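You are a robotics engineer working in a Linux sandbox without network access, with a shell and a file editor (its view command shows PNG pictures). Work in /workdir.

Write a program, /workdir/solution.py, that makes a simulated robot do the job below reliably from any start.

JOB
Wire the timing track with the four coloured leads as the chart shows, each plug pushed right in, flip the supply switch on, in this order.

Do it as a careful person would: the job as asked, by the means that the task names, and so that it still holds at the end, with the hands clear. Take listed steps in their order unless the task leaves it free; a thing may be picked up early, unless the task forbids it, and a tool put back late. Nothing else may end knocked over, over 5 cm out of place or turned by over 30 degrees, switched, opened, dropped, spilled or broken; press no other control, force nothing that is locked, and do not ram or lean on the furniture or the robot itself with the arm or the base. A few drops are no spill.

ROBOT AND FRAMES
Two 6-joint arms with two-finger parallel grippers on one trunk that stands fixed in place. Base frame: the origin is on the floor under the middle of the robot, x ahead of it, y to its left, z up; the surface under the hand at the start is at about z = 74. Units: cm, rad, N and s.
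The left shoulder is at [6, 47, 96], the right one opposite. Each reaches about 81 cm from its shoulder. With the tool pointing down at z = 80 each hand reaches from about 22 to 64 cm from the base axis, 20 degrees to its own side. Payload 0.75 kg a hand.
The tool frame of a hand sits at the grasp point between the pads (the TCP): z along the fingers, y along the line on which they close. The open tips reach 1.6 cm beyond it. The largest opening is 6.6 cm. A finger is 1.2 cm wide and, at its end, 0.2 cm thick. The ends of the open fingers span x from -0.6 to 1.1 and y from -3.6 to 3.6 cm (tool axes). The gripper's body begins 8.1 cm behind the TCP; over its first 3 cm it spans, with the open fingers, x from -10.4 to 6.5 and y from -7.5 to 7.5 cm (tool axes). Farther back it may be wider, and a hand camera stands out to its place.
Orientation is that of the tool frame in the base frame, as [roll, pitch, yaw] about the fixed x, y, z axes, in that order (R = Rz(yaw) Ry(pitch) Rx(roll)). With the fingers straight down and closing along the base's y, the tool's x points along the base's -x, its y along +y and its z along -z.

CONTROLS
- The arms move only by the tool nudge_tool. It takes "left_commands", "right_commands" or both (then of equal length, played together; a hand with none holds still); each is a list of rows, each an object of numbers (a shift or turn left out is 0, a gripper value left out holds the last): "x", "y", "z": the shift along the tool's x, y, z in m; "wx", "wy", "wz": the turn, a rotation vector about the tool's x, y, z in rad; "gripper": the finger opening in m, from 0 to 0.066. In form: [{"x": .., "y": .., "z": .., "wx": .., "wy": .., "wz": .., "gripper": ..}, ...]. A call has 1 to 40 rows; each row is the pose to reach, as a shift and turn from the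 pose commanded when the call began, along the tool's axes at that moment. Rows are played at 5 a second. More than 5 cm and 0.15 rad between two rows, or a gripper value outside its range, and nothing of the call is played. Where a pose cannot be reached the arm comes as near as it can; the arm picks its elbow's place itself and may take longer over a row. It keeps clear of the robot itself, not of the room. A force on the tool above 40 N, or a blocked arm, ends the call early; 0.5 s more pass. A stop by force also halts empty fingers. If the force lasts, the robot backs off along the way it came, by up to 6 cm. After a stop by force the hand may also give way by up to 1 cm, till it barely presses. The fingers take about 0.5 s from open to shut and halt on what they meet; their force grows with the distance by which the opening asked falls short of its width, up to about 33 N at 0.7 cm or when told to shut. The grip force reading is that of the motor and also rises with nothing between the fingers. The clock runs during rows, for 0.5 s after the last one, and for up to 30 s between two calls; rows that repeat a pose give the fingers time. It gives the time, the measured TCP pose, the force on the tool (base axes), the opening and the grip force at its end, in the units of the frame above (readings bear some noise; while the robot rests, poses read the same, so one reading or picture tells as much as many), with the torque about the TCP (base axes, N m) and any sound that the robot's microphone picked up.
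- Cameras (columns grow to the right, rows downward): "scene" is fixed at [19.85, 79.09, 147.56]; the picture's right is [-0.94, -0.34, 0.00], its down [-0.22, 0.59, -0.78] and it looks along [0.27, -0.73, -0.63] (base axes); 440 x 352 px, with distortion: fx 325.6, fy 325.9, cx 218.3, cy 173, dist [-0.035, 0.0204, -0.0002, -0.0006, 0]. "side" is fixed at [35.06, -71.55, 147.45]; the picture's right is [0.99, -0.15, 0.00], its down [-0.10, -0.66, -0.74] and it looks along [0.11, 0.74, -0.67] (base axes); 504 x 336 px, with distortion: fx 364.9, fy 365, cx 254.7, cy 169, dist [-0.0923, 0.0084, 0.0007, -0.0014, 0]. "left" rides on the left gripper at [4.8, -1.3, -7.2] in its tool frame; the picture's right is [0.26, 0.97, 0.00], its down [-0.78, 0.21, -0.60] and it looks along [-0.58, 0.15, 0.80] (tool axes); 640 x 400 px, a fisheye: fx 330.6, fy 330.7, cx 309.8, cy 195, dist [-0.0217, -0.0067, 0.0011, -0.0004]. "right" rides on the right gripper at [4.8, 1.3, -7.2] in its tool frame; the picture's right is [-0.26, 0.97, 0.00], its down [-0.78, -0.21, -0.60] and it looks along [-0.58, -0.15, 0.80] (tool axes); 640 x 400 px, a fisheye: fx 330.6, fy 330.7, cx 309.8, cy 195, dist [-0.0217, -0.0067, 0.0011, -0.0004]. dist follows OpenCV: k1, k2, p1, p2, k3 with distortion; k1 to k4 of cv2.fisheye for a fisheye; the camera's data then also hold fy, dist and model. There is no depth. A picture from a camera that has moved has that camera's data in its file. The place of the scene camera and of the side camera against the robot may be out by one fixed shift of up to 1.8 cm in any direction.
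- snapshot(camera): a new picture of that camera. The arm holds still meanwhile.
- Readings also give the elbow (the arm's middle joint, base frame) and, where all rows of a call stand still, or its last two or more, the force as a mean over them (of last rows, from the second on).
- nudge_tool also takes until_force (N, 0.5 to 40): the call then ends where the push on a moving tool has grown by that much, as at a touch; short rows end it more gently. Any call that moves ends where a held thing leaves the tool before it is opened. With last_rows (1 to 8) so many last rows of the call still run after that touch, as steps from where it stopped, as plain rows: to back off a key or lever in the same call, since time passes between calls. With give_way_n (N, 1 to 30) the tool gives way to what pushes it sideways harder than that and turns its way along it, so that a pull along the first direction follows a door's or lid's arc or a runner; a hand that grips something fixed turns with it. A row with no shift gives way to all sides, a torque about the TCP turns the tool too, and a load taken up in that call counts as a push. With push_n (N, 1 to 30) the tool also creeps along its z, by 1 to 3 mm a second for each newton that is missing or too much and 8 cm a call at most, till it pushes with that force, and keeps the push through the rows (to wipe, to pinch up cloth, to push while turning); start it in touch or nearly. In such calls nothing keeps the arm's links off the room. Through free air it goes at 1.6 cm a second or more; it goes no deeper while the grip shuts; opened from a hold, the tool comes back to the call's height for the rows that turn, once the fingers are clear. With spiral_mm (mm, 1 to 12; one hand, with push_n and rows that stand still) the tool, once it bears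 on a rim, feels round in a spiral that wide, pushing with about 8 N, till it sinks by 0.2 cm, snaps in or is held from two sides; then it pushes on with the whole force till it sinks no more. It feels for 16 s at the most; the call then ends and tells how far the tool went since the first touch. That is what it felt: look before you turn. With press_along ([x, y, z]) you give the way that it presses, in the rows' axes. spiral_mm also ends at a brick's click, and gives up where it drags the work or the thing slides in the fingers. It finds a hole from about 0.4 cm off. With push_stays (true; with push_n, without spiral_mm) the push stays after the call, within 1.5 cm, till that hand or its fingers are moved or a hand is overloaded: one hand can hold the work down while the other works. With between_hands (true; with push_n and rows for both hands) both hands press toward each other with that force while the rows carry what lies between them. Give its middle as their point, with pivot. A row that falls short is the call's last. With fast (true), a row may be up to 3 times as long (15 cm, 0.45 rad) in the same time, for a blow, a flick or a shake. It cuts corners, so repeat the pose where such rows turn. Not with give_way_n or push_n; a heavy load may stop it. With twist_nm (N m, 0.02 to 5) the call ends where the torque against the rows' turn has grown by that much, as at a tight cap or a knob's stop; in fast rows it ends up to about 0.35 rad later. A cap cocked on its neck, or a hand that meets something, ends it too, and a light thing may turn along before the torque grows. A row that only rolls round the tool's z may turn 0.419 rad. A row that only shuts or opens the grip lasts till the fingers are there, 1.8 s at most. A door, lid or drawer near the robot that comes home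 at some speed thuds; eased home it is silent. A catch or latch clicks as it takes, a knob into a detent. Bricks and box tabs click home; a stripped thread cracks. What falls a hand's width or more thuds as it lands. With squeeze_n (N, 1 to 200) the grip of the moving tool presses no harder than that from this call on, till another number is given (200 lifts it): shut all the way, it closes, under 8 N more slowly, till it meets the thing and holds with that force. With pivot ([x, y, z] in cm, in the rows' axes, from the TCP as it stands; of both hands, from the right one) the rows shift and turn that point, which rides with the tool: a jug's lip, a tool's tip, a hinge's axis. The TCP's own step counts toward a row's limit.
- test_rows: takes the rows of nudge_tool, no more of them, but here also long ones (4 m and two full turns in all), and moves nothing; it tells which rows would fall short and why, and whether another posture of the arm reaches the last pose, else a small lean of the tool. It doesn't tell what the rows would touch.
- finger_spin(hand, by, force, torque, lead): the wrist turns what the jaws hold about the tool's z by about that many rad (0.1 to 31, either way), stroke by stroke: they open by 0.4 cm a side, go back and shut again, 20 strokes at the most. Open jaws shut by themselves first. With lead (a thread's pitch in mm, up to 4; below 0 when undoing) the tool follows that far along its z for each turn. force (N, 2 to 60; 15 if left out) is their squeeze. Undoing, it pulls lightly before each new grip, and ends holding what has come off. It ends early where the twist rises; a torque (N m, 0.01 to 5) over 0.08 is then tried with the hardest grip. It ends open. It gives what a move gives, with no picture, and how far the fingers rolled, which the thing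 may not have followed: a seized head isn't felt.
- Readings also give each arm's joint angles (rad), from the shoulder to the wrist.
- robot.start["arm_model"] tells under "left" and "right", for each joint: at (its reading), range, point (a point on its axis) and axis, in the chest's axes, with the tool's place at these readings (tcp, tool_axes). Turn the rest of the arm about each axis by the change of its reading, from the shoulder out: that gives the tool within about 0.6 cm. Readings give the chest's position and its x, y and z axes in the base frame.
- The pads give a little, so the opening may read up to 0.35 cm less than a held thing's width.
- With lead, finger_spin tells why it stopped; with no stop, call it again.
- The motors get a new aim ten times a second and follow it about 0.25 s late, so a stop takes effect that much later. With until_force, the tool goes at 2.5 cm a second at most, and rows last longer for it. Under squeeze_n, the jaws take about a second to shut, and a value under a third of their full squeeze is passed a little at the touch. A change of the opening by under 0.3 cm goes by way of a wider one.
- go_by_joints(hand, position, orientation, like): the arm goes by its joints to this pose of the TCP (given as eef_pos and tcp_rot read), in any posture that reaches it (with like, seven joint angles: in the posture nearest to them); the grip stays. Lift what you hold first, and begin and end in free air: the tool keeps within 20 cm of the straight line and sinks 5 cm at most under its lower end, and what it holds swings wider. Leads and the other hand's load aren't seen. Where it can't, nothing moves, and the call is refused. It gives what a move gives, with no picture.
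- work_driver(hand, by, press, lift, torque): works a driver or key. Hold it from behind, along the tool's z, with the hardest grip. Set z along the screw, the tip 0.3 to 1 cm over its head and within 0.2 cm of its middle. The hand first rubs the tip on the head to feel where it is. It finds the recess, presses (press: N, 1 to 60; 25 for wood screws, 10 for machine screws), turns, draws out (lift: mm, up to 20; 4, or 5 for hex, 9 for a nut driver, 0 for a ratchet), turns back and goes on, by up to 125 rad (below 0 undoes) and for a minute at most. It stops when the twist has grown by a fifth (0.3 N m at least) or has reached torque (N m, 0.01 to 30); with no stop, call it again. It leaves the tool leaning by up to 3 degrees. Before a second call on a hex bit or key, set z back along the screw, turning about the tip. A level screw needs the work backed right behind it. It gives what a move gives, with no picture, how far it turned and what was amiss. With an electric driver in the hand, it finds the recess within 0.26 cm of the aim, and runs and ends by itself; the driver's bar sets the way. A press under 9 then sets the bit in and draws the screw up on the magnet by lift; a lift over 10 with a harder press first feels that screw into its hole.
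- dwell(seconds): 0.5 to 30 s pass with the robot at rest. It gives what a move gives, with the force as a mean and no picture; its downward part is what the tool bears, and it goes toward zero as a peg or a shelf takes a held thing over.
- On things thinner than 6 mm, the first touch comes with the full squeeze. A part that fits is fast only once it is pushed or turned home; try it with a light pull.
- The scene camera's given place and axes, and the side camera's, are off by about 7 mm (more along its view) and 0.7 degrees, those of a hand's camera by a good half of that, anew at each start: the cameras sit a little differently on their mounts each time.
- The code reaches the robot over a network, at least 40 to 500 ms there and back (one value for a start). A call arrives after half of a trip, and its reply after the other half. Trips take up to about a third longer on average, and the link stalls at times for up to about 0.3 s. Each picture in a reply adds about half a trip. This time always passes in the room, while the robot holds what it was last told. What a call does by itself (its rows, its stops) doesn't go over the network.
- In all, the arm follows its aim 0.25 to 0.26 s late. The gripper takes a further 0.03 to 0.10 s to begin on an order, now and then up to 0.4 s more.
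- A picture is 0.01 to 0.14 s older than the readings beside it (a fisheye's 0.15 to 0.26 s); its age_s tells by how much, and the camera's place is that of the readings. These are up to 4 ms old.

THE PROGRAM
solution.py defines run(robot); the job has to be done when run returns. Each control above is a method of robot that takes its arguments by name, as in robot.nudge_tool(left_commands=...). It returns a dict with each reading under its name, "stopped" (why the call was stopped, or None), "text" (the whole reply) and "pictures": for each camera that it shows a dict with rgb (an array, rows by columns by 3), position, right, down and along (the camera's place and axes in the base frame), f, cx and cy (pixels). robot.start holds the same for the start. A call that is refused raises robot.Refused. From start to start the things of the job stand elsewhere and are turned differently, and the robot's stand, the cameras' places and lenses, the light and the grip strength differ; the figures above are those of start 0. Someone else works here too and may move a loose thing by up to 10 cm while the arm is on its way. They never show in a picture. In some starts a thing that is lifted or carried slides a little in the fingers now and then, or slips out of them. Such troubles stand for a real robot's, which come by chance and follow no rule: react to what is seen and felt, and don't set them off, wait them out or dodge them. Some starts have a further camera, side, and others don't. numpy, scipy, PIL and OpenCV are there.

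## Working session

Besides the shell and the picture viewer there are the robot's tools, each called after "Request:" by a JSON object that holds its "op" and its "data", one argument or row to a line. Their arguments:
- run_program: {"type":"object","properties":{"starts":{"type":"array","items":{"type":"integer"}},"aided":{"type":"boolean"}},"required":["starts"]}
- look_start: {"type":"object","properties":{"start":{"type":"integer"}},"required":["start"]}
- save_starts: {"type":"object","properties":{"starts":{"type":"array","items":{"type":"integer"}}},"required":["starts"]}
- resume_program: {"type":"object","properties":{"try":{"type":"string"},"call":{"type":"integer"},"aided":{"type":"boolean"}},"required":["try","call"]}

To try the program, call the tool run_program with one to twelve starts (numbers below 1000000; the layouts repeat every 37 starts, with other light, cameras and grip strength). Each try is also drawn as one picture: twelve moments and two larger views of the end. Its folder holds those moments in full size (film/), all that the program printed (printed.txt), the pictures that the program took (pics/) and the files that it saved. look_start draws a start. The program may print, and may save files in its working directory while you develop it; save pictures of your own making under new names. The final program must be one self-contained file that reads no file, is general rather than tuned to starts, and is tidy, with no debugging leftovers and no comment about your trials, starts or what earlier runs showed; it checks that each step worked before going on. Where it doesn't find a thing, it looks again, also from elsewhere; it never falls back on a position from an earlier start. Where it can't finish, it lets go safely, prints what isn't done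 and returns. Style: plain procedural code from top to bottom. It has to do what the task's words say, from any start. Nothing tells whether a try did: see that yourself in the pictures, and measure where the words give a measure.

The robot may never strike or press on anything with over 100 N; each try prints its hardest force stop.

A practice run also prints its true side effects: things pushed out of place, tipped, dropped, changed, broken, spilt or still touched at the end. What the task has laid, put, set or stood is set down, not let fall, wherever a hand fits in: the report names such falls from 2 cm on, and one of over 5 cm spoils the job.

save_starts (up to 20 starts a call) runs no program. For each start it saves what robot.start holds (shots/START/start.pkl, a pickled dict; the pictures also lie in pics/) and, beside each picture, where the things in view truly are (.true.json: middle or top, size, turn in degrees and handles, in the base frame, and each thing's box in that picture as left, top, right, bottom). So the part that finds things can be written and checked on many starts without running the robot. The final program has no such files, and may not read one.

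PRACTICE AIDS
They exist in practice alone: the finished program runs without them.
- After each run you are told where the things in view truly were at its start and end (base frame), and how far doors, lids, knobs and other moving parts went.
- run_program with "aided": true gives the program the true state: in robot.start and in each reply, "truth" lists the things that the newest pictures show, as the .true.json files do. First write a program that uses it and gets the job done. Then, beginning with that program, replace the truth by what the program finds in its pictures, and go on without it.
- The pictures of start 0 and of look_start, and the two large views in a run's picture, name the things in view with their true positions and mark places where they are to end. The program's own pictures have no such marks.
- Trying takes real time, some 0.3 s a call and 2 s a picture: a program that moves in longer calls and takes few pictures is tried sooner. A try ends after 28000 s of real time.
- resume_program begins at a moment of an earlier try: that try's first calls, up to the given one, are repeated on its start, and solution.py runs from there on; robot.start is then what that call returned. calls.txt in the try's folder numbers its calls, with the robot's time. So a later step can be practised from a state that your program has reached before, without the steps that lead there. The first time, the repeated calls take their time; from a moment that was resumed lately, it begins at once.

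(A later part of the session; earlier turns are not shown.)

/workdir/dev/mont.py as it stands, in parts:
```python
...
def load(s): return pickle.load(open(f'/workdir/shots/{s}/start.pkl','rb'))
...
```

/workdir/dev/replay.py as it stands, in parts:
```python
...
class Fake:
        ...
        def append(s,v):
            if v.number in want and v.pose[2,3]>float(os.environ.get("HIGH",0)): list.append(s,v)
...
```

Request:
{"op": "run_program", "data": {
  "starts": [298,299,303,304,307,308,311,325,327,329,331,332]
}}

```text
start 298: the program ran to its end; ended at 510 s after 332 calls; force stops 0; side effects: none; picture: runs/040_start298/film.png
truly, at the start (base frame, cm): yellow lead middle [21.4, 6.4, 74.2]; yellow plug middle [21.5, 31.6, 74.6], turned 0.0 degrees; yellow plug middle [21.3, -18.9, 74.6], turned 0.0 degrees; black lead middle [28.1, 15.3, 74.2]; black plug middle [27.8, 40.4, 74.6], turned 1.0 degrees; black plug middle [28.5, -9.7, 74.6], turned 1.0 degrees; red lead middle [34.5, -5.1, 74.2]; red plug middle [33.1, 20.1, 74.6], turned 3.0 degrees; red plug middle [35.9, -30.4, 74.6], turned 3.0 degrees; green lead middle [45.2, 7.5, 74.2]; green plug middle [46.1, 32.7, 74.6], turned -2.0 degrees; green plug middle [44.3, -17.7, 74.6], turned -2.0 degrees; supply switch middle [54.1, -13.0, 81.5], turned to -12.0 degrees (shut -12.0, open 12.0)
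truly, at the end (base frame, cm): yellow lead middle [36.9, 16.8, 75.8]; yellow plug middle [50.2, 26.5, 78.0], turned -90.0 degrees; yellow plug middle [48.7, 5.6, 78.0], turned 92.0 degrees; black lead middle [35.6, -6.3, 76.0]; black plug middle [48.5, 0.8, 78.0], turned -93.0 degrees; black plug middle [48.5, -13.0, 78.0], turned 88.0 degrees; red lead middle [41.2, -9.0, 75.8]; red plug middle [48.7, 10.4, 78.0], turned -90.0 degrees; red plug middle [50.2, -27.5, 78.0], turned 90.0 degrees; green lead middle [37.1, 26.9, 75.8]; green plug middle [50.2, 38.0, 78.0], turned -90.0 degrees; green plug middle [48.7, 15.2, 78.0], turned 89.0 degrees; supply switch middle [53.9, -13.0, 81.5], turned to 12.0 degrees (shut -12.0, open 12.0); playmat middle [53.5, -43.3, 76.0], its own corners [[46.8, -34.4, 74.5], [45.1, -51.7, 74.5], [57.9, -49.3, 74.5], [58.8, -34.4, 74.5]], 27% lying open; mat tray middle [53.5, -43.5, 75.7], turned -90.0 degrees
truly, parts that move: supply switch turns from -12 (shut) to 12 (open) degrees: -12 at the start, -12 to 12 on the way, 12 at the end

start 299: the program ran to its end; ended at 681 s after 366 calls; force stops 0; side effects: none; picture: runs/040_start299/film.png
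truly, at the start (base frame, cm): yellow lead middle [24.3, -5.5, 74.2]; yellow plug middle [27.1, 19.6, 74.6], turned -13.0 degrees; yellow plug middle [22.1, -30.7, 74.6], turned -6.0 degrees; black lead middle [27.8, 4.4, 74.2]; black plug middle [28.4, 29.4, 74.6], turned -2.0 degrees; black plug middle [26.9, -20.6, 74.6], turned -2.0 degrees; red lead middle [40.4, -2.8, 74.4]; red plug middle [42.7, 22.3, 74.8], turned -48.0 degrees; red plug middle [38.7, -28.0, 74.6], turned -3.0 degrees; green lead middle [44.3, 5.9, 74.2]; green plug middle [39.2, 30.5, 74.6], turned 13.0 degrees; green plug middle [48.0, -18.8, 74.6], turned 10.0 degrees; supply switch middle [54.1, -13.0, 81.5], turned to -12.0 degrees (shut -12.0, open 12.0)
truly, at the end (base frame, cm): yellow lead middle [37.4, 18.9, 75.9]; yellow plug middle [50.2, 26.5, 78.0], turned -90.0 degrees; yellow plug middle [48.7, 5.7, 78.0], turned 88.0 degrees; black lead middle [35.7, -6.2, 75.9]; black plug middle [48.5, 0.9, 78.0], turned -93.0 degrees; black plug middle [48.5, -13.0, 78.0], turned 93.0 degrees; red lead middle [41.1, -8.7, 75.8]; red plug middle [48.7, 10.4, 78.0], turned -91.0 degrees; red plug middle [50.2, -27.5, 78.0], turned 90.0 degrees; green lead middle [37.4, 25.0, 75.9]; green plug middle [50.1, 38.0, 78.0], turned -89.0 degrees; green plug middle [48.7, 15.2, 78.0], turned 90.0 degrees; supply switch middle [53.9, -13.0, 81.5], turned to 12.0 degrees (shut -12.0, open 12.0); playmat middle [53.5, -43.3, 76.0], its own corners [[46.8, -34.4, 74.5], [45.1, -51.7, 74.5], [57.9, -49.3, 74.5], [58.8, -34.4, 74.5]], 27% lying open; mat tray middle [53.5, -43.5, 75.7], turned -90.0 degrees
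truly, parts that move: supply switch turns from -12 (shut) to 12 (open) degrees: -12 at the start, -12 to 12 on the way, 12 at the end

start 303: the program ran to its end; ended at 690 s after 400 calls; force stops 0; side effects: none; picture: runs/040_start303/film.png
truly, at the start (base frame, cm): yellow lead middle [29.6, 15.0, 74.3]; yellow plug middle [34.0, 39.9, 74.6], turned -12.0 degrees; yellow plug middle [24.4, -9.7, 74.6], turned -22.0 degrees; black lead middle [25.6, -1.1, 74.2]; black plug middle [22.4, 23.3, 74.6], turned 2.0 degrees; black plug middle [28.9, -25.5, 74.6], turned 2.0 degrees; red lead middle [40.0, -2.1, 74.2]; red plug middle [44.4, 22.7, 74.6], turned -9.0 degrees; red plug middle [35.7, -27.0, 74.6], turned -10.0 degrees; green lead middle [38.7, 5.6, 74.9]; green plug middle [34.3, 30.4, 74.6], turned 10.0 degrees; green plug middle [43.8, -19.1, 74.6], turned -166.0 degrees; supply switch middle [54.1, -13.0, 81.5], turned to -12.0 degrees (shut -12.0, open 12.0)
truly, at the end (base frame, cm): yellow lead middle [36.9, 16.8, 75.8]; yellow plug middle [50.2, 26.5, 78.0], turned -90.0 degrees; yellow plug middle [48.7, 5.6, 78.0], turned 89.0 degrees; black lead middle [35.6, -6.5, 75.9]; black plug middle [48.5, 0.8, 77.9], turned -89.0 degrees; black plug middle [48.5, -13.0, 78.0], turned 88.0 degrees; red lead middle [41.1, -8.8, 75.7]; red plug middle [48.6, 10.4, 78.0], turned -90.0 degrees; red plug middle [50.2, -27.5, 78.0], turned 90.0 degrees; green lead middle [37.1, 26.9, 75.8]; green plug middle [50.2, 38.0, 78.0], turned -89.0 degrees; green plug middle [48.7, 15.2, 78.0], turned 89.0 degrees; supply switch middle [53.9, -13.0, 81.5], turned to 12.0 degrees (shut -12.0, open 12.0); playmat middle [53.5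, -43.3, 76.0], its own corners [[46.8, -34.4, 74.5], [45.1, -51.7, 74.5], [57.9, -49.3, 74.5], [58.8, -34.4, 74.5]], 27% lying open; mat tray middle [53.5, -43.5, 75.7], turned -90.0 degrees
truly, parts that move: supply switch turns from -12 (shut) to 12 (open) degrees: -12 at the start, -12 to 12 on the way, 12 at the end

start 304: the program ran to its end; ended at 598 s after 351 calls; force stops 0; side effects: none; picture: runs/040_start304/film.png
truly, at the start (base frame, cm): yellow lead middle [21.6, -1.7, 74.2]; yellow plug middle [21.7, 23.5, 74.6], turned 0.0 degrees; yellow plug middle [21.5, -27.0, 74.6], turned 0.0 degrees; black lead middle [26.7, -3.4, 74.2]; black plug middle [27.1, 21.6, 74.6], turned -1.0 degrees; black plug middle [26.3, -28.5, 74.6], turned -1.0 degrees; red lead middle [45.5, -8.8, 74.2]; red plug middle [45.2, 16.4, 74.6], turned 1.0 degrees; red plug middle [45.7, -34.1, 74.6], turned 1.0 degrees; green lead middle [35.7, 4.0, 74.2]; green plug middle [32.6, 29.0, 74.6], turned 7.0 degrees; green plug middle [38.9, -21.1, 74.6], turned 7.0 degrees; supply switch middle [54.1, -18.0, 81.5], turned to -12.0 degrees (shut -12.0, open 12.0)
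truly, at the end (base frame, cm): yellow lead middle [36.9, 11.6, 75.8]; yellow plug middle [50.2, 21.5, 78.0], turned -90.0 degrees; yellow plug middle [48.7, 0.6, 78.0], turned -102.0 degrees; black lead middle [35.6, -11.4, 75.9]; black plug middle [48.5, -4.1, 78.1], turned -94.0 degrees; black plug middle [48.4, -18.0, 77.9], turned 99.0 degrees; red lead middle [41.2, -14.0, 75.8]; red plug middle [48.7, 5.4, 78.0], turned -90.0 degrees; red plug middle [50.2, -32.5, 78.0], turned 89.0 degrees; green lead middle [37.1, 22.0, 75.8]; green plug middle [50.2, 33.0, 78.0], turned -90.0 degrees; green plug middle [48.7, 10.3, 78.0], turned 90.0 degrees; supply switch middle [54.0, -18.0, 81.5], turned to 12.0 degrees (shut -12.0, open 12.0); playmat middle [53.5, -48.3, 76.0], its own corners [[46.8, -39.4, 74.5], [45.2, -56.7, 74.5], [57.9, -54.3, 74.5], [58.9, -39.4, 74.5]], 27% lying open; mat tray middle [53.5, -48.5, 75.7], turned -90.0 degrees
truly, parts that move: supply switch turns from -12 (shut) to 12 (open) degrees: -12 at the start, -12 to 12 on the way, 12 at the end

start 307: the program ran to its end; ended at 645 s after 338 calls; force stops 1, the hardest at 40 N; side effects: none; picture: runs/040_start307/film.png
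truly, at the start (base frame, cm): yellow lead middle [24.0, -9.7, 74.3]; yellow plug middle [27.0, 15.0, 74.6], turned -2.0 degrees; yellow plug middle [23.6, -34.7, 74.6], turned 0.0 degrees; black lead middle [25.8, -5.8, 74.2]; black plug middle [22.2, 18.8, 74.6], turned 5.0 degrees; black plug middle [29.2, -30.4, 74.6], turned 6.0 degrees; red lead middle [34.4, -14.6, 74.2]; red plug middle [33.6, 10.6, 74.6], turned 2.0 degrees; red plug middle [35.2, -39.8, 74.6], turned 2.0 degrees; green lead middle [42.0, -9.6, 74.2]; green plug middle [42.0, 15.7, 74.6], turned 0.0 degrees; green plug middle [42.1, -34.8, 74.6], turned 0.0 degrees; supply switch middle [54.1, -23.0, 81.5], turned to -12.0 degrees (shut -12.0, open 12.0)
truly, at the end (base frame, cm): yellow lead middle [36.9, 6.4, 75.8]; yellow plug middle [50.1, 16.5, 78.0], turned -89.0 degrees; yellow plug middle [48.7, -4.4, 78.0], turned 94.0 degrees; black lead middle [36.1, -13.8, 75.7]; black plug middle [48.5, -9.2, 77.9], turned -88.0 degrees; black plug middle [48.5, -22.9, 78.0], turned 90.0 degrees; red lead middle [41.1, -19.0, 75.7]; red plug middle [48.7, 0.3, 78.0], turned -88.0 degrees; red plug middle [50.2, -37.5, 78.0], turned 89.0 degrees; green lead middle [37.1, 17.0, 75.7]; green plug middle [50.2, 28.0, 78.0], turned -90.0 degrees; green plug middle [48.7, 5.2, 78.0], turned -95.0 degrees; supply switch middle [53.9, -23.0, 81.5], turned to 12.0 degrees (shut -12.0, open 12.0); playmat middle [53.5, -53.3, 76.0], its own corners [[46.8, -44.4, 74.5], [45.1, -61.7, 74.5], [57.9, -59.3, 74.5], [58.8, -44.4, 74.5]], 27% lying open; mat tray middle [53.5, -53.5, 75.7], turned -90.0 degrees
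truly, parts that move: supply switch turns from -12 (shut) to 12 (open) degrees: -12 at the start, -12 to 12 on the way, 12 at the end

start 308: the program ran to its end; ended at 590 s after 408 calls; force stops 0; side effects: none; picture: runs/040_start308/film.png
truly, at the start (base frame, cm): yellow lead middle [32.7, -5.0, 74.7]; yellow plug middle [32.2, 20.1, 74.6], turned -172.0 degrees; yellow plug middle [30.5, -30.0, 74.6], turned -8.0 degrees; black lead middle [30.2, 4.1, 74.2]; black plug middle [33.6, 28.7, 74.6], turned -7.0 degrees; black plug middle [26.6, -20.4, 74.6], turned -8.0 degrees; red lead middle [45.5, -3.8, 74.2]; red plug middle [41.3, 21.0, 74.6], turned 9.0 degrees; red plug middle [49.0, -28.8, 74.6], turned 3.0 degrees; green lead middle [50.8, -1.0, 74.3]; green plug middle [54.1, 23.5, 74.6], turned -2.0 degrees; green plug middle [42.3, -24.1, 74.6], turned -16.0 degrees; supply switch middle [59.1, -13.0, 81.5], turned to -12.0 degrees (shut -12.0, open 12.0)
truly, at the end (base frame, cm): yellow lead middle [41.9, 16.4, 76.2]; yellow plug middle [55.2, 26.5, 78.0], turned 90.0 degrees; yellow plug middle [53.7, 5.6, 78.0], turned -92.0 degrees; black lead middle [40.6, -6.3, 76.0]; black plug middle [53.4, 0.9, 78.1], turned -94.0 degrees; black plug middle [53.5, -13.0, 78.1], turned 87.0 degrees; red lead middle [46.2, -8.9, 75.8]; red plug middle [53.7, 10.4, 78.0], turned -91.0 degrees; red plug middle [55.2, -27.5, 78.0], turned 90.0 degrees; green lead middle [42.1, 27.1, 75.7]; green plug middle [55.1, 38.0, 78.0], turned 87.0 degrees; green plug middle [53.7, 15.2, 78.0], turned 89.0 degrees; supply switch middle [58.9, -13.0, 81.5], turned to 12.0 degrees (shut -12.0, open 12.0); playmat middle [58.5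, -43.3, 76.0], its own corners [[51.8, -34.4, 74.5], [50.1, -51.7, 74.5], [62.9, -49.3, 74.5], [63.8, -34.4, 74.5]], 27% lying open; mat tray middle [58.5, -43.5, 75.7], turned -90.0 degrees
truly, parts that move: supply switch turns from -12 (shut) to 12 (open) degrees: -12 at the start, -12 to 12 on the way, 12 at the end

start 311: the program ran to its end; ended at 671 s after 425 calls; force stops 0; side effects: none; picture: runs/040_start311/film.png
truly, at the start (base frame, cm): yellow lead middle [23.3, 7.2, 74.2]; yellow plug middle [24.0, 32.4, 74.6], turned -1.0 degrees; yellow plug middle [22.7, -18.1, 74.6], turned -1.0 degrees; black lead middle [32.0, 8.7, 74.2]; black plug middle [34.1, 33.7, 74.6], turned -5.0 degrees; black plug middle [29.9, -16.2, 74.6], turned -5.0 degrees; red lead middle [38.8, -9.1, 74.2]; red plug middle [34.0, 15.5, 74.6], turned 9.0 degrees; red plug middle [42.2, -33.9, 74.6], turned 2.0 degrees; green lead middle [40.8, -4.4, 74.3]; green plug middle [42.6, 20.6, 74.6], turned -7.0 degrees; green plug middle [36.9, -29.0, 74.6], turned -10.0 degrees; supply switch middle [54.1, -18.0, 81.5], turned to -12.0 degrees (shut -12.0, open 12.0)
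truly, at the end (base frame, cm): yellow lead middle [36.9, 11.7, 75.9]; yellow plug middle [50.2, 21.5, 78.0], turned -90.0 degrees; yellow plug middle [48.7, 0.6, 78.0], turned -89.0 degrees; black lead middle [35.6, -11.2, 76.0]; black plug middle [48.5, -4.1, 78.0], turned -92.0 degrees; black plug middle [48.5, -18.0, 78.0], turned 89.0 degrees; red lead middle [41.1, -14.0, 75.6]; red plug middle [48.7, 5.3, 78.0], turned 94.0 degrees; red plug middle [50.2, -32.5, 78.0], turned 90.0 degrees; green lead middle [37.5, 20.0, 75.7]; green plug middle [50.2, 33.0, 78.0], turned -89.0 degrees; green plug middle [48.7, 10.2, 78.0], turned 90.0 degrees; supply switch middle [53.9, -18.0, 81.5], turned to 12.0 degrees (shut -12.0, open 12.0); playmat middle [53.5, -48.3, 76.0], its own corners [[46.8, -39.4, 74.5], [45.1, -56.7, 74.5], [57.9, -54.3, 74.5], [58.8, -39.4, 74.5]], 27% lying open; mat tray middle [53.5, -48.5, 75.7], turned -90.0 degrees
truly, parts that move: supply switch turns from -12 (shut) to 12 (open) degrees: -12 at the start, -12 to 12 on the way, 12 at the end

start 325: the program ran to its end; ended at 842 s after 504 calls; force stops 0; side effects: none; picture: runs/040_start325/film.png
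truly, at the start (base frame, cm): yellow lead middle [21.2, 7.4, 74.2]; yellow plug middle [20.6, 32.6, 74.6], turned 1.0 degrees; yellow plug middle [21.9, -17.8, 74.6], turned 2.0 degrees; black lead middle [40.3, -4.1, 74.2]; black plug middle [43.9, 20.6, 74.6], turned -7.0 degrees; black plug middle [37.6, -29.0, 74.6], turned -8.0 degrees; red lead middle [45.3, 8.0, 74.2]; red plug middle [43.3, 33.2, 74.6], turned 4.0 degrees; red plug middle [47.0, -17.2, 74.6], turned 4.0 degrees; green lead middle [40.8, -0.5, 74.3]; green plug middle [38.2, 24.2, 74.6], turned 2.0 degrees; green plug middle [43.2, -25.3, 74.6], turned -2.0 degrees; supply switch middle [54.1, -13.0, 81.5], turned to -12.0 degrees (shut -12.0, open 12.0)
truly, at the end (base frame, cm): yellow lead middle [37.0, 18.0, 76.0]; yellow plug middle [50.2, 26.5, 78.0], turned -90.0 degrees; yellow plug middle [48.7, 5.7, 78.0], turned -92.0 degrees; black lead middle [37.1, -2.7, 75.7]; black plug middle [48.5, 0.8, 78.1], turned -93.0 degrees; black plug middle [48.3, -12.9, 77.9], turned 93.0 degrees; red lead middle [40.9, -9.4, 76.3]; red plug middle [48.7, 10.4, 78.0], turned 88.0 degrees; red plug middle [50.1, -27.4, 78.0], turned 89.0 degrees; green lead middle [37.5, 26.1, 76.3]; green plug middle [50.2, 38.0, 78.0], turned -90.0 degrees; green plug middle [48.6, 15.2, 78.0], turned -90.0 degrees; supply switch middle [54.0, -13.0, 81.5], turned to 12.0 degrees (shut -12.0, open 12.0); playmat middle [53.5, -43.3, 76.0], its own corners [[46.8, -34.4, 74.5], [45.2, -51.7, 74.5], [57.9, -49.3, 74.5], [58.9, -34.4, 74.5]], 27% lying open; mat tray middle [53.5, -43.5, 75.7], turned -90.0 degrees
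truly, parts that move: supply switch turns from -12 (shut) to 12 (open) degrees: -12 at the start, -12 to 12 on the way, 12 at the end

start 327: the program ran to its end; ended at 537 s after 358 calls; force stops 0; side effects: none; picture: runs/040_start327/film.png
truly, at the start (base frame, cm): yellow lead middle [21.6, -0.9, 74.2]; yellow plug middle [21.9, 24.3, 74.6], turned -1.0 degrees; yellow plug middle [21.2, -26.2, 74.6], turned -1.0 degrees; black lead middle [38.0, 11.4, 74.2]; black plug middle [32.0, 35.7, 74.6], turned 14.0 degrees; black plug middle [44.1, -12.9, 74.6], turned 14.0 degrees; red lead middle [28.7, -2.7, 74.2]; red plug middle [27.4, 22.5, 74.6], turned 3.0 degrees; red plug middle [30.1, -27.9, 74.6], turned 3.0 degrees; green lead middle [37.1, 8.3, 74.2]; green plug middle [35.9, 33.5, 74.6], turned 3.0 degrees; green plug middle [38.2, -16.9, 74.6], turned 3.0 degrees; supply switch middle [54.1, -13.0, 81.5], turned to -12.0 degrees (shut -12.0, open 12.0)
truly, at the end (base frame, cm): yellow lead middle [36.9, 16.8, 75.9]; yellow plug middle [50.2, 26.5, 78.0], turned -90.0 degrees; yellow plug middle [48.7, 5.6, 78.0], turned 93.0 degrees; black lead middle [35.8, -6.0, 75.6]; black plug middle [48.5, 0.9, 78.0], turned -92.0 degrees; black plug middle [48.5, -13.0, 78.0], turned 88.0 degrees; red lead middle [40.7, -9.0, 76.9]; red plug middle [48.7, 10.4, 78.0], turned -90.0 degrees; red plug middle [50.2, -27.5, 78.0], turned 89.0 degrees; green lead middle [37.2, 27.1, 75.8]; green plug middle [50.2, 38.0, 78.0], turned -90.0 degrees; green plug middle [48.7, 15.2, 78.0], turned 89.0 degrees; supply switch middle [53.9, -13.0, 81.5], turned to 12.0 degrees (shut -12.0, open 12.0); playmat middle [53.5, -43.3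, 76.0], its own corners [[46.8, -34.4, 74.5], [45.1, -51.7, 74.5], [57.9, -49.3, 74.5], [58.8, -34.4, 74.5]], 27% lying open; mat tray middle [53.5, -43.5, 75.7], turned -90.0 degrees
truly, parts that move: supply switch turns from -12 (shut) to 12 (open) degrees: -12 at the start, -12 to 12 on the way, 12 at the end

start 329: the program ran to its end; ended at 781 s after 500 calls; force stops 0; side effects: none; picture: runs/040_start329/film.png
truly, at the start (base frame, cm): yellow lead middle [21.7, 7.9, 74.2]; yellow plug middle [22.0, 33.2, 74.6], turned -1.0 degrees; yellow plug middle [21.4, -17.3, 74.6], turned -1.0 degrees; black lead middle [32.8, 13.6, 74.3]; black plug middle [35.3, 38.4, 74.6], turned -8.0 degrees; black plug middle [31.4, -11.1, 74.6], turned 4.0 degrees; red lead middle [32.5, 2.2, 74.3]; red plug middle [36.3, 27.0, 74.6], turned -10.0 degrees; red plug middle [29.2, -22.8, 74.6], turned -9.0 degrees; green lead middle [42.3, -0.4, 74.2]; green plug middle [47.7, 24.3, 74.6], turned -12.0 degrees; green plug middle [36.9, -25.0, 74.6], turned -12.0 degrees; supply switch middle [54.1, -13.0, 81.5], turned to -12.0 degrees (shut -12.0, open 12.0)
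truly, at the end (base frame, cm): yellow lead middle [36.9, 16.8, 75.9]; yellow plug middle [50.2, 26.5, 78.0], turned -90.0 degrees; yellow plug middle [48.7, 5.6, 78.0], turned 88.0 degrees; black lead middle [38.4, -5.9, 76.6]; black plug middle [48.5, 0.7, 78.0], turned -88.0 degrees; black plug middle [48.5, -13.0, 78.0], turned -88.0 degrees; red lead middle [44.8, -9.6, 75.7]; red plug middle [48.7, 10.4, 78.0], turned 89.0 degrees; red plug middle [50.2, -27.5, 78.0], turned 91.0 degrees; green lead middle [37.2, 26.5, 75.7]; green plug middle [50.2, 38.0, 78.0], turned -89.0 degrees; green plug middle [48.7, 15.2, 78.0], turned 91.0 degrees; supply switch middle [53.9, -13.0, 81.5], turned to 12.0 degrees (shut -12.0, open 12.0); playmat middle [53.5, -43.3, 76.0], its own corners [[46.8, -34.4, 74.5], [45.1, -51.7, 74.5], [57.9, -49.3, 74.5], [58.8, -34.4, 74.5]], 27% lying open; mat tray middle [53.5, -43.5, 75.7], turned -90.0 degrees
truly, parts that move: supply switch turns from -12 (shut) to 12 (open) degrees: -12 at the start, -12 to 12 on the way, 12 at the end

start 331: the program ran to its end; ended at 560 s after 361 calls; force stops 0; side effects: none; picture: runs/040_start331/film.png
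truly, at the start (base frame, cm): yellow lead middle [22.9, -0.2, 74.2]; yellow plug middle [22.8, 25.0, 74.6], turned 0.0 degrees; yellow plug middle [23.0, -25.5, 74.6], turned 0.0 degrees; black lead middle [27.7, 7.1, 74.2]; black plug middle [25.6, 32.0, 74.6], turned 5.0 degrees; black plug middle [29.8, -17.9, 74.6], turned 5.0 degrees; red lead middle [40.3, -2.4, 74.2]; red plug middle [43.4, 22.7, 74.6], turned -7.0 degrees; red plug middle [37.2, -27.4, 74.6], turned -7.0 degrees; green lead middle [44.3, 9.1, 74.2]; green plug middle [45.7, 34.3, 74.6], turned -3.0 degrees; green plug middle [42.8, -16.1, 74.6], turned -3.0 degrees; supply switch middle [54.1, -13.0, 81.5], turned to -12.0 degrees (shut -12.0, open 12.0)
truly, at the end (base frame, cm): yellow lead middle [37.5, 18.9, 76.0]; yellow plug middle [50.2, 26.5, 78.0], turned -90.0 degrees; yellow plug middle [48.7, 5.6, 78.0], turned 90.0 degrees; black lead middle [35.6, -6.2, 75.8]; black plug middle [48.5, 0.8, 77.9], turned -88.0 degrees; black plug middle [48.5, -13.0, 78.0], turned 88.0 degrees; red lead middle [41.1, -8.8, 75.7]; red plug middle [48.7, 10.4, 78.0], turned -90.0 degrees; red plug middle [50.2, -27.5, 78.0], turned 90.0 degrees; green lead middle [37.3, 25.3, 75.9]; green plug middle [50.2, 38.0, 78.0], turned -89.0 degrees; green plug middle [48.7, 15.2, 78.0], turned 90.0 degrees; supply switch middle [53.9, -13.0, 81.5], turned to 12.0 degrees (shut -12.0, open 12.0); playmat middle [53.5, -43.3, 76.0], its own corners [[46.8, -34.4, 74.5], [45.1, -51.7, 74.5], [57.9, -49.3, 74.5], [58.8, -34.4, 74.5]], 27% lying open; mat tray middle [53.5, -43.5, 75.7], turned -90.0 degrees
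truly, parts that move: supply switch turns from -12 (shut) to 12 (open) degrees: -12 at the start, -12 to 12 on the way, 12 at the end

start 332: the program ran to its end; ended at 542 s after 357 calls; force stops 0; side effects: none; picture: runs/040_start332/film.png
truly, at the start (base frame, cm): yellow lead middle [21.4, -4.0, 74.2]; yellow plug middle [20.5, 21.2, 74.6], turned 2.0 degrees; yellow plug middle [22.3, -29.2, 74.6], turned 2.0 degrees; black lead middle [36.3, -5.9, 74.7]; black plug middle [40.6, 17.8, 74.6], turned 151.0 degrees; black plug middle [35.8, -30.6, 74.6], turned 173.0 degrees; red lead middle [31.4, 1.7, 74.2]; red plug middle [33.7, 26.8, 74.6], turned -5.0 degrees; red plug middle [29.0, -23.4, 74.6], turned -5.0 degrees; green lead middle [43.1, 8.0, 74.2]; green plug middle [48.3, 32.4, 74.6], turned -6.0 degrees; green plug middle [37.1, -16.3, 74.6], turned -8.0 degrees; supply switch middle [54.1, -13.0, 81.5], turned to -12.0 degrees (shut -12.0, open 12.0)
truly, at the end (base frame, cm): yellow lead middle [36.9, 16.8, 76.0]; yellow plug middle [50.2, 26.5, 78.0], turned -91.0 degrees; yellow plug middle [48.7, 5.6, 78.0], turned 89.0 degrees; black lead middle [35.8, -6.9, 75.9]; black plug middle [48.4, 0.8, 78.1], turned 88.0 degrees; black plug middle [48.5, -13.0, 78.0], turned -89.0 degrees; red lead middle [40.6, -9.1, 77.2]; red plug middle [48.7, 10.4, 78.0], turned -90.0 degrees; red plug middle [50.2, -27.5, 78.0], turned 89.0 degrees; green lead middle [37.1, 26.3, 75.7]; green plug middle [50.1, 38.0, 78.0], turned -89.0 degrees; green plug middle [48.6, 15.2, 78.0], turned 90.0 degrees; supply switch middle [53.9, -13.0, 81.5], turned to 12.0 degrees (shut -12.0, open 12.0); playmat middle [53.5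, -43.3, 76.0], its own corners [[46.8, -34.4, 74.5], [45.1, -51.7, 74.5], [57.9, -49.3, 74.5], [58.8, -34.4, 74.5]], 27% lying open; mat tray middle [53.5, -43.5, 75.7], turned -90.0 degrees
truly, parts that move: supply switch turns from -12 (shut) to 12 (open) degrees: -12 at the start, -12 to 12 on the way, 12 at the end
```

```bash
cd /workdir; dev/ss 040; cat runs/040_*/printed.txt | cut -c1-200; dev/tr 040_start325 0 999 'RESULT|gap'; dev/tr 040_start304 0 999 'RESULT|gap'
```

```text
== 040_start298 28:START.l 64:FINISH.r 102:1.l 140:2.l 173:DC OUT.r 206:DC IN.l 240:SPLIT.l 280:3.l 332 END real 632 cpu 36 sim 509.90
== 040_start299 24:START.l 56:FINISH.r 
    72 RESULT FINISH right [-0.35 0.1 -0.01] [0.15 0.17 -0.04] [0.1 0.21 -0.06] False
 95:1/pull.l 121:1.l 156:2.l 189:DC OUT.r 222:DC IN.l 257:SPLIT.l 293:3/pull.l 317:3.l 366 END real 765 cpu 38 sim 680.60
== 040_start303 24:FINISH.r 61:START/pull.l 86:START.l 120:2.l 154:1/pull.l 179:1.l 213:SPLIT.l 248:3/pull.r 274:3.l 313:DC OUT.r 350:DC IN.l 400 END real 775 cpu 37 sim 690.20
== 040_start304 26:FINISH.r 
    41 RESULT FINISH right [-0.28 0.12 0.05] [0.13 0.25 0.1] [0.08 0.24 0.08] False
 64:START.l 96:2.l 131:1.l 164:DC OUT.r 198:DC IN.l 232:SPLIT/lay.l 260:SPLIT.l 297:3.r 351 END real 704 cpu 40 sim 598.40
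== 040_start307 22:START.l 52:FINISH.r 83:1.r 116:2.r 148:DC OUT.r 179:DC IN.l (199:40N) 
    200 RESULT DC IN left [-0.3 -0.08 0.11] [0.66 0.02 0.07] [1.32 -0.44 -0.71] True
 215:SPLIT.l 245:3/pull.l 266:3/pull.l 287:3.r 
    306 RESULT 3 right [-0.35 -0.01 0.06] [0.61 -0.02 -0.05] [1.44 0.06 -0.26] True
 338 END real 751 cpu 38 sim 645.20
== 040_start308 22:START.l 57:FINISH.r 88:1/pull.l 112:1.l 142:2/pull.l 165:2.l 201:SPLIT/pull.l 224:SPLIT.l 255:3.l 290:DC OUT.r 324:DC IN/pull.l 347:DC IN.l 408 END real 752 cpu 43 sim 589.50
== 040_start311 28:START.l 61:FINISH.r 97:1/pull.l 126:2/pull.r 152:2.r 191:1/pull.l 217:1.l 254:DC OUT.r 293:DC IN.l 331:SPLIT.l 367:3.r 
    383 RESULT 3 right [-0.25 0.05 -0.06] [0.06 0.31 -0.14] [0.05 0.28 -0.16] False
 
    392 RESULT 3 right [-0.52 -0.02 0.04] [0.55 -0.05 -0.04] [1.56 0.05 -0.26] True
 425 END real 842 cpu 48 sim 670.50
== 040_start325 24:FINISH.r 58:DC OUT.r 92:2/pull.l 
    95 SETBACK the lead doesn't lie as it did
 110:2/pull.r 133:2.r 
    153 RESULT 2 right [-0.21 0.03 -0.1] [0.72 -0.01 -0.04] [1.47 0.18 -0.26] True
 170:DC IN/pull.r 193:DC IN/pull.r 218:DC IN/pull.r 244:DC IN/pull.r 268:DC IN.r 304:1/pull.r 329:START.l 363:SPLIT.l 396:1/pull.l 420:1.l 455:3.l 504 END real 1003 cpu 52 sim 841.70
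== 040_start327 22:DC OUT.r 
    30 SETBACK the right fingers don't hold just what they should
 42:DC OUT.r 72:START.l 104:1/pull.l 126:DC IN.l 158:1.l 191:FINISH.r 223:2.l 253:SPLIT/pull.l 277:SPLIT.l 310:3.l 
    327 RESULT 3 left [-0.3 -0.09 -0.01] [0.74 0.07 -0.03] [1.44 -0.04 -0.27] True
 358 END real 686 cpu 39 sim 537.30
== 040_start329 24:START.l 57:DC OUT/pull.r 80:DC OUT.r 112:1.l 
    121 ['heard: pop']
 154:DC OUT/lay.l 
    159 SETBACK the lead doesn't lie as it did
 173:DC OUT/pull.l 197:DC OUT.r 233:DC IN/pull.r 259:FINISH.r 294:DC IN/pull.r 318:DC IN.r 354:2.l 389:SPLIT.l 424:3/lay.r 452:3.l 500 END real 980 cpu 56 sim 780.80
== 040_start331 22:START.l 52:FINISH.r 83:1/pull.l 105:1.l 135:2/pull.l 156:2.l 186:DC OUT.r 217:DC IN.l 
    233 RESULT DC IN left [-0.28 -0.03 0.07] [0.08 -0.09 0.01] [0.09 -0.07 0.02] False
 
    239 RESULT DC IN left [-0.36 0.08 -0.09] [0.17 -0.06 -0.05] [0.19 -0.04 -0.05] False
 260:SPLIT.l 291:3/pull.l 313:3.l 361 END real 730 cpu 42 sim 559.50
== 040_start332 22:START.l 53:DC OUT.r 88:1.l 121:DC IN/pull.l 144:DC IN.l 174:FINISH.r 212:2.l 247:SPLIT/pull.l 273:SPLIT.l 309:3.l 357 END real 693 cpu 37 sim 542.40
 42 RESULT FINISH right [-0.3 0.05 -0.08] [0.73 -0.05 -0.02] [1.39 -0. -0.05] True
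 46 gap FINISH 0.04 1.00 1.00
 74 RESULT DC OUT right [-0.4 0.08 -0.08] [0.44 -0.02 -0.11] [1.11 0. -0.13] True
 78 gap DC OUT -0.13 0.96 0.99
153 RESULT 2 right [-0.21 0.03 -0.1] [0.72 -0.01 -0.04] [1.47 0.18 -0.26] True
158 gap 2 -0.02 1.00 0.99
285 RESULT DC IN right [-0.33 -0.03 -0.09] [0.54 0.08 -0.09] [1.16 0.12 -0.16] True
290 gap DC IN -0.19 0.82 0.95
345 RESULT START left [-0.34 -0.06 -0.05] [0.62 0.04 -0.03] [1.46 0.03 -0.09] True
349 gap START -0.05 1.00 0.99
380 RESULT SPLIT left [-0.38 -0.07 0.01] [0.56 0.03 -0.03] [1.52 0.04 -0.1] True
384 gap SPLIT -0.02 0.96 1.00
437 RESULT 1 left [-0.32 -0.04 -0.08] [0.58 0.05 -0.1] [1.41 0.01 -0.11] True
441 gap 1 0.03 1.00 0.95
473 RESULT 3 left [-0.37 -0.1 -0.07] [0.71 0.02 -0.05] [1.46 -0. -0.06] True
477 gap 3 -0.01 1.00 1.00
479 gap START -0.02 1.00 0.99
481 gap SPLIT -0.02 1.00 1.00
483 gap 1 0.03 1.00 0.95
485 gap 2 -0.03 1.00 0.99
487 gap 3 -0.03 1.00 1.00
489 gap DC IN -0.16 0.77 0.96
492 gap DC OUT 0.15 0.94 0.98
494 gap FINISH 0.04 1.00 1.00
 41 RESULT FINISH right [-0.28 0.12 0.05] [0.13 0.25 0.1] [0.08 0.24 0.08] False
 48 RESULT FINISH right [-0.24 0.09 -0.01] [0.69 -0.03 -0.04] [1.52 -0.04 -0.09] True
 52 gap FINISH -0.05 1.00 1.00
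 80 RESULT START left [-0.25 -0.07 0.02] [0.58 0.03 -0.08] [1.54 0.08 -0.14] True
 84 gap START -0.05 1.00 0.98
113 RESULT 2 left [-0.26 0.02 -0.08] [0.7 0.03 -0.07] [1.49 -0.01 -0.1] True
117 gap 2 -0.04 1.00 0.98
148 RESULT 1 left [-0.21 0.07 -0.08] [0.75 0.02 -0.09] [1.42 -0.02 -0.08] True
152 gap 1 -0.02 1.00 0.95
180 RESULT DC OUT right [-0.17 -0.04 0.05] [0.26 0.03 -0.03] [0.77 0.02 0.02] True
184 gap DC OUT 0.12 0.96 0.97
215 RESULT DC IN left [-0.23 0.07 0.09] [0.5 -0.05 -0.02] [1.03 -0.08 -0.02] True
220 gap DC IN -0.08 0.82 0.98
277 RESULT SPLIT left [-0.24 -0.05 -0.01] [0.58 0.04 -0.05] [1.44 0.02 -0.08] True
281 gap SPLIT -0.00 0.96 1.00
316 RESULT 3 right [-0.49 0.01 0.04] [0.61 -0.01 -0.07] [1.61 0.07 -0.18] True
321 gap 3 -0.02 0.96 0.99
323 gap START -0.03 1.00 0.98
325 gap SPLIT -0.00 1.00 1.00
327 gap 1 0.00 1.00 0.95
329 gap 2 -0.03 1.00 0.98
331 gap 3 -0.00 0.94 0.99
338 gap DC IN -0.06 0.77 0.98
340 gap DC OUT 0.12 0.96 0.98
342 gap FINISH -0.04 1.00 1.00
```

```bash
cd /workdir; python3 - <<'E'
import glob,re,collections
for s in ['DC OUT','DC IN']:
  print(s)
  for d in sorted(glob.glob('runs/039_*')+glob.glob('runs/040_*')):
    t=open(d+'/trace.txt').read()
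    r=re.findall(r'RESULT '+s+r' .*\[\s*(\S+)\s+\S+\s+\S+\s*\] True',t)
    g=re.findall(r'gap '+s+r' (\S+) (\S+)',t)
    print(d[-3:],r,[a for a,b in g],end=' ; ')
  print()
G=collections.defaultdict(list)
for d in sorted(glob.glob('runs/039_*')+glob.glob('runs/040_*')):
    for s,g in re.findall(r'gap (START|SPLIT|FINISH|1|2|3) (\S+)',open(d+'/trace.txt').read()):
        if float(g)>0.05: G[d[-3:]].append((s,g))
print(dict(G))
E
```

```text
DC OUT
264 ['1.11'] ['-0.02', '-0.11'] ; 278 ['1.05'] ['-0.09', '0.01'] ; 279 ['1.1'] ['-0.19', '-0.12'] ; 280 ['0.99'] ['-0.04', '-0.04'] ; 281 ['0.88'] ['0.13', '0.12'] ; 282 ['1.05'] ['-0.13', '-0.03'] ; 283 ['1.13'] ['0.03', '-0.07'] ; 284 ['1.17'] ['0.06', '0.04'] ; 285 ['1.07'] ['-0.13', '-0.12'] ; 287 ['1.13'] ['-0.11', '0.02'] ; 291 ['0.95'] ['-0.02', '-0.01'] ; 293 ['1.1'] ['-0.15', '-0.13'] ; 298 ['1.2'] ['-0.14', '-0.13'] ; 299 ['1.03'] ['-0.03', '-0.04'] ; 303 ['1.15'] ['-0.16', '-0.14'] ; 304 ['0.77'] ['0.12', '0.12'] ; 307 ['1.06'] ['-0.04', '-0.05'] ; 308 ['1.18'] ['-0.17', '-0.14'] ; 311 ['1.03'] ['-0.05', '0.02'] ; 325 ['1.11'] ['-0.13', '0.15'] ; 327 ['1.05'] ['-0.07', '0.02'] ; 329 ['1.1', '1.04'] ['-0.11', '-0.43', '-0.14', '-0.01', '-0.12', '-0.03'] ; 331 ['1.09'] ['-0.13', '-0.11'] ; 332 ['1.09'] ['-0.11', '-0.05'] ; 
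DC IN
264 ['1.02'] ['-0.10', '-0.08'] ; 278 ['0.98'] ['-0.08', '-0.09'] ; 279 ['1.07'] ['-0.05', '-0.00'] ; 280 ['1.09'] ['-0.02', '-0.11'] ; 281 ['1.13'] ['-0.07', '-0.05'] ; 282 ['1.09'] ['-0.03', '-0.02'] ; 283 ['1.09'] ['-0.00', '-0.07'] ; 284 ['1.03'] ['0.03', '0.09', '0.02'] ; 285 ['1.01'] ['-0.12', '-0.15'] ; 287 ['0.95'] ['-0.05', '-0.04'] ; 291 ['0.99'] ['-0.08', '-0.04'] ; 293 ['1.13'] ['-0.12', '-0.11'] ; 298 ['1.07'] ['0.02', '-0.03'] ; 299 ['0.98'] ['-0.11', '-0.12'] ; 303 ['0.97'] ['-0.03', '-0.00'] ; 304 ['1.03'] ['-0.08', '-0.06'] ; 307 ['1.32'] ['0.01', '0.01'] ; 308 ['1.45'] ['0.14', '0.11', '0.14', '0.15', '0.09', '0.16'] ; 311 ['1.09'] ['-0.09', '-0.06'] ; 325 ['1.16'] ['-0.19', '-0.16'] ; 327 ['1.03'] ['-0.05', '-0.06'] ; 329 ['1.09'] ['-0.01', '-0.02'] ; 331 ['0.84'] ['0.06', '-0.00'] ; 332 ['1.01'] ['-0.03', '-0.08'] ; 
{'264': [('START', '0.06'), ('SPLIT', '0.07'), ('START', '0.08'), ('SPLIT', '0.07')], '280': [('FINISH', '0.06'), ('1', '0.08'), ('1', '0.07'), ('FINISH', '0.06')], '281': [('START', '0.06'), ('SPLIT', '0.06'), ('START', '0.08'), ('SPLIT', '0.07')], '284': [('SPLIT', '0.09'), ('SPLIT', '0.08')], '303': [('2', '0.10'), ('2', '0.10')], '307': [('SPLIT', '0.06')], '308': [('START', '0.07'), ('START', '0.10')], '332': [('START', '0.07'), ('1', '0.08'), ('START', '0.09'), ('1', '0.08')]}
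```

```bash
cd /workdir; f=$(ls shots/0/pics/*true.json | head -1); python3 -c "
import json,sys; d=json.load(open('$f')); print(str(d)[:900])"; cat dev/snap.py; ls dev/x*.py; cat dev/x3.py | head -30; cat dev/tail.py; dev/tr 040_start325 488 504
```

```text
{'time_s': 0.0, 'things': [{'name': 'yellow lead', 'centre': [30.1, -3.3, 74.2], 'corners': [[29.1, 19.4, 74.6], [31.2, -25.9, 74.6], [31.2, -25.9, 74.6], [29.1, 19.4, 74.6]], 'top_z': 74.6, 'box': [55, 29, 347, 96]}, {'name': 'yellow plug', 'centre': [29.0, 21.9, 74.6], 'size': [1.3, 1.3, 5.3], 'yaw': 3.0, 'tilt': 90, 'foot_top_z': [73.8, 75.4], 'box': [347, 63, 387, 76]}, {'name': 'yellow plug', 'centre': [31.3, -28.5, 74.6], 'size': [1.3, 1.3, 5.3], 'yaw': 3.0, 'tilt': 90, 'foot_top_z': [73.8, 75.4], 'box': [39, 59, 63, 75]}, {'name': 'black lead', 'centre': [34.3, 14.4, 74.2], 'corners': [[32.7, 37.0, 74.6], [35.9, -8.2, 74.6], [35.9, -8.2, 74.6], [32.7, 37.0, 74.6]], 'top_z': 74.6, 'box': [149, 90, 457, 118]}, {'name': 'black plug', 'centre': [32.6, 39.4, 74.6], 'size': [1.3, 1.3, 4.8], 'yaw': 4.0, 'tilt': 90, 'foot_top_z': [73.8, 75.4], 'box': [456, 112, 483, 125]}, {'name': 'black
"""snap.py RUN N: the cell just before call N+1, as text in dev/cell.py (append to a build)"""
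from replay import *
import base64
m=replay(sys.argv[1],{int(sys.argv[2])}); c=m.DEV.cell
c.robot=None; c.tries.clear(); c.fronts=None; c.plan=None
for k in [k for k in vars(c) if k in('views',)]: delattr(c,k)
open('/workdir/dev/cell.py','w').write(f'''
import base64
def restore(robot):
    cell=pickle.loads(base64.b64decode({base64.b64encode(pickle.dumps(c))!r}))
    cell.robot=robot; cell.fronts=draw_fronts(); take_readings(cell,robot.start); DEV.cell=cell
    return cell
''')
dev/x1.py
dev/x2.py
dev/x3.py
dev/x4.py
dev/x5.py
dev/x6.py
dev/x7.py
def raw(cell,hand,n=3,**kw):
    r=cell.robot.nudge_tool(**{hand.name+'_commands':[{}]*n},**kw); take_readings(cell,r); trace_move(cell,hand,r,n,'t %.1f'%r['t']); return r
def give(cell,hand):
    pose, axes, points = forward(hand, hand.joints)
    J=np.cross(axes, carry(pose, FINGER_TIP) - points) @ boxes_in_base(cell.state)[:3, :3]
    return J.T@(COMPLIANCE*J[:,0]/100)
def main(robot):
    cell=restore(robot); hand=[h for h in cell.hands if h.load][0]; socket='2' if hand.name=='left' else 'DC OUT'
    length=PINS[hand.load.colour][0]; k=0
    tip=lambda: carry(load_pose(cell, hand), [length, 0, 0]) - socket_place(socket)
    g=give(cell,hand); say('TIP give',g)
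    for i in range(36):
        if i%6==0: move(cell,hand,aligned_pose(cell,hand,socket,-1.1),stride=.4,free=False); look_at_load(cell,hand)
        move(cell, hand, *(aligned_pose(cell, hand, socket, d) for d in (-.8,-0.2)), stride=0.25, free=False); b=tip()
        if i%3==2:
            push(cell,hand,aligned_pose(cell,hand,socket,.75),np.array([2.,0,0]))
        else:
            d=np.r_[1,(0.0,0.5)[i%3]*g[1:]/g[0]]
            raw(cell,hand,8,press_along=(true_tool(cell,hand)[:3,:3].T@d/norm(d)).tolist(),push_n=5)
        say('TIP','ABC'[i%3],b,tip(),hand.force.round())
        if i%3<2: realign(cell,hand)

# ======== dev tail
import pickle, time, traceback, os, sys
np.set_printoptions(precision=2,suppress=True,linewidth=220)
DEV=SimpleNamespace(log=[],out=None,views=[],truth={},calls=0,cell=None)
def say(*a):
    if DEV.out: print(f'{DEV.calls:3d}',*[('%.2f'%x if isinstance(x,(float,np.floating)) else x) for x in a],file=DEV.out,flush=True)
def trace_move(cell,hand,reply,n,options):
    DEV.cell=cell
    T=true_tool(cell,hand); e=step_between(forward(hand,getattr(hand,'target',hand.joints))[0],hand.read)
    extra=[l for l in reply['text'].split('\n') if l and ('out of reach' in l or not l.startswith(('left','right','t:','chest','stop')))]
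    say('  mv',hand.name[0],n,'tip',carry(T,FINGER_TIP),'yaw %.0f'%np.degrees(facing(T)),'err',e[:3],'F',hand.force.round(0),'w',float(hand.width),options or '',(reply['stopped'] or '')[:110],extra or '')
def trace_view(view,hand):
    view.number=DEV.calls; view.marks=[]; view.fits=[]; view.who=hand.name
    if os.environ.get('KEEP'): DEV.views.append(view)
def pose_text(p): return f"{p[:3,3]} ypr {Rotation.from_matrix(p[:3,:3]).as_euler('ZYX',degrees=True).round(1)}"
_locate,_fit_plug=locate,fit_plug
def locate(cell,hand,view,*a,**k):
    T=true_tool(cell,hand); m=_locate(cell,hand,view,*a,**k); d=step_between(T,true_tool(cell,hand)); view.marks=m
    say('  loc',len(m),[x.socket for x in m if x.socket],d[:3],np.degrees(d[3:]).round(1)); return m
def fit_plug(view,colour,*a,**k):
    r=_fit_plug(view,colour,*a,**k)
    if hasattr(view,'fits'): view.fits.append((colour,inv(view.pose)@r[0],r[1]))
    return r
class Recorder:
    def __init__(s,robot): s.r=robot; s.start=robot.start; s.Refused=robot.Refused; DEV.log.append(('start',{},robot.start))
    def __getattr__(s,name):
        def call(**kw):
            DEV.calls+=1
            try: r=getattr(s.r,name)(**kw)
            except s.Refused as e: DEV.log.append((name,kw,str(e))); say('REFUSED',e); raise
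            DEV.log.append((name,kw,r)); return r
        return call
def run(robot,inner=globals().get('run')):
    DEV.out=open('trace.txt','w'); t=time.time()
    try: (globals().get('main') or inner)(Recorder(robot))
    except Exception: say(traceback.format_exc()); print(traceback.format_exc()[-600:])
    finally:
        if not os.environ.get('KEEP'): pickle.dump(DEV.log,open('log.pkl','wb'))
        say('END real %.0f cpu %.0f'%(time.time()-t,time.process_time()),'sim',[l[2]['t'] for l in DEV.log if isinstance(l[2],dict) and 't' in l[2]][-1])
        if DEV.cell: say('state',DEV.cell.state[:4],*[np.degrees(DEV.cell.state[h.offsets]).round(1) for h in DEV.cell.hands],*[h.mount[:3,3] for h in DEV.cell.hands])
488 mv l 5 tip [-4.96 15.17 9.03] yaw 6 err [-0.08 -0.06 0.05] F [8. -11. -2.] w 3.96 
489 loc 23 [] [0.01 0.02 -0.02] [-0.1 0.2 0.]
489 gap DC IN -0.16 0.77 0.96
490 mv l 11 tip [-13.68 47.31 28.97] yaw -15 err [0.11 0.07 0.08] F [1. -1. -5.] w 6.59 
491 mv r 9 tip [-5.05 0.02 9.29] yaw 0 err [-0.18 0.02 0.11] F [-5. -7. 1.] w 3.95 
492 loc 19 [] [0.08 -0. -0.03] [0.1 -0.1 0.1]
492 gap DC OUT 0.15 0.94 0.98
493 mv r 5 tip [-3.47 -14.54 9.29] yaw -0 err [-0.09 -0.04 0.1] F [8. 6. -4.] w 3.95 
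494 loc 18 [] [-0.04 0. 0.06] [-0.2 0.1 -0.1]
494 gap FINISH 0.04 1.00 1.00
495 mv r 5 tip [-1.01 0.12 12.45] yaw 6 err [-0.05 0.12 -0.03] F [-8. -8. 0.] w 6.54 
496 loc 17 [] [0.01 0.05 -0.01] [-0.1 -0.1 -0.1]
497 mv r 3 tip [3.71 -0.12 10.35] yaw 6 err [0.15 -0.1 0.15] F [-5. -4. 2.] w 0.01 
498 mv r 8 tip [3.56 -0.05 8.42] yaw 5 err [0.01 -0.04 0.12] F [-1. -0. 4.] w 0.01 
499 mv r 3 tip [3.6 0.04 8.36] yaw 5 err [0.05 0.04 0.36] F [-1. 1. 6.] w 0.01 
500 mv r 4 tip [3.55 0.04 8.05] yaw 6 err [0. 0.04 0.35] F [-5. -2. 7.] w 0.01 ['heard: click']
501 mv r 3 tip [3.53 0.08 11.08] yaw 5 err [-0.01 0.04 0.03] F [-1. 1. -6.] w 0.01 
502 mv r 3 tip [-1. 0.14 12.63] yaw 5 err [-0.04 0.14 0.14] F [9. 9. -3.] w 6.59 
503 loc 16 [] [0.02 0. -0.05] [0. -0.1 0.1]
503 lamp 43
504 mv r 9 tip [-13.73 -20.69 28.86] yaw 15 err [-0.15 0.09 -0.06] F [-1. 1. -5.] w 6.59 
504 END real 1003 cpu 52 sim 841.70
504 state [49.62 -13.29 74.11 -0.] [-0.5 -0.1 -0.3 2.2 0.8 -1.6] [-0.1 -0.2 0.1 -0.7 1.3 1.3] [5.55 -1.36 -8.01] [4.9 1.49 -7.54]
```

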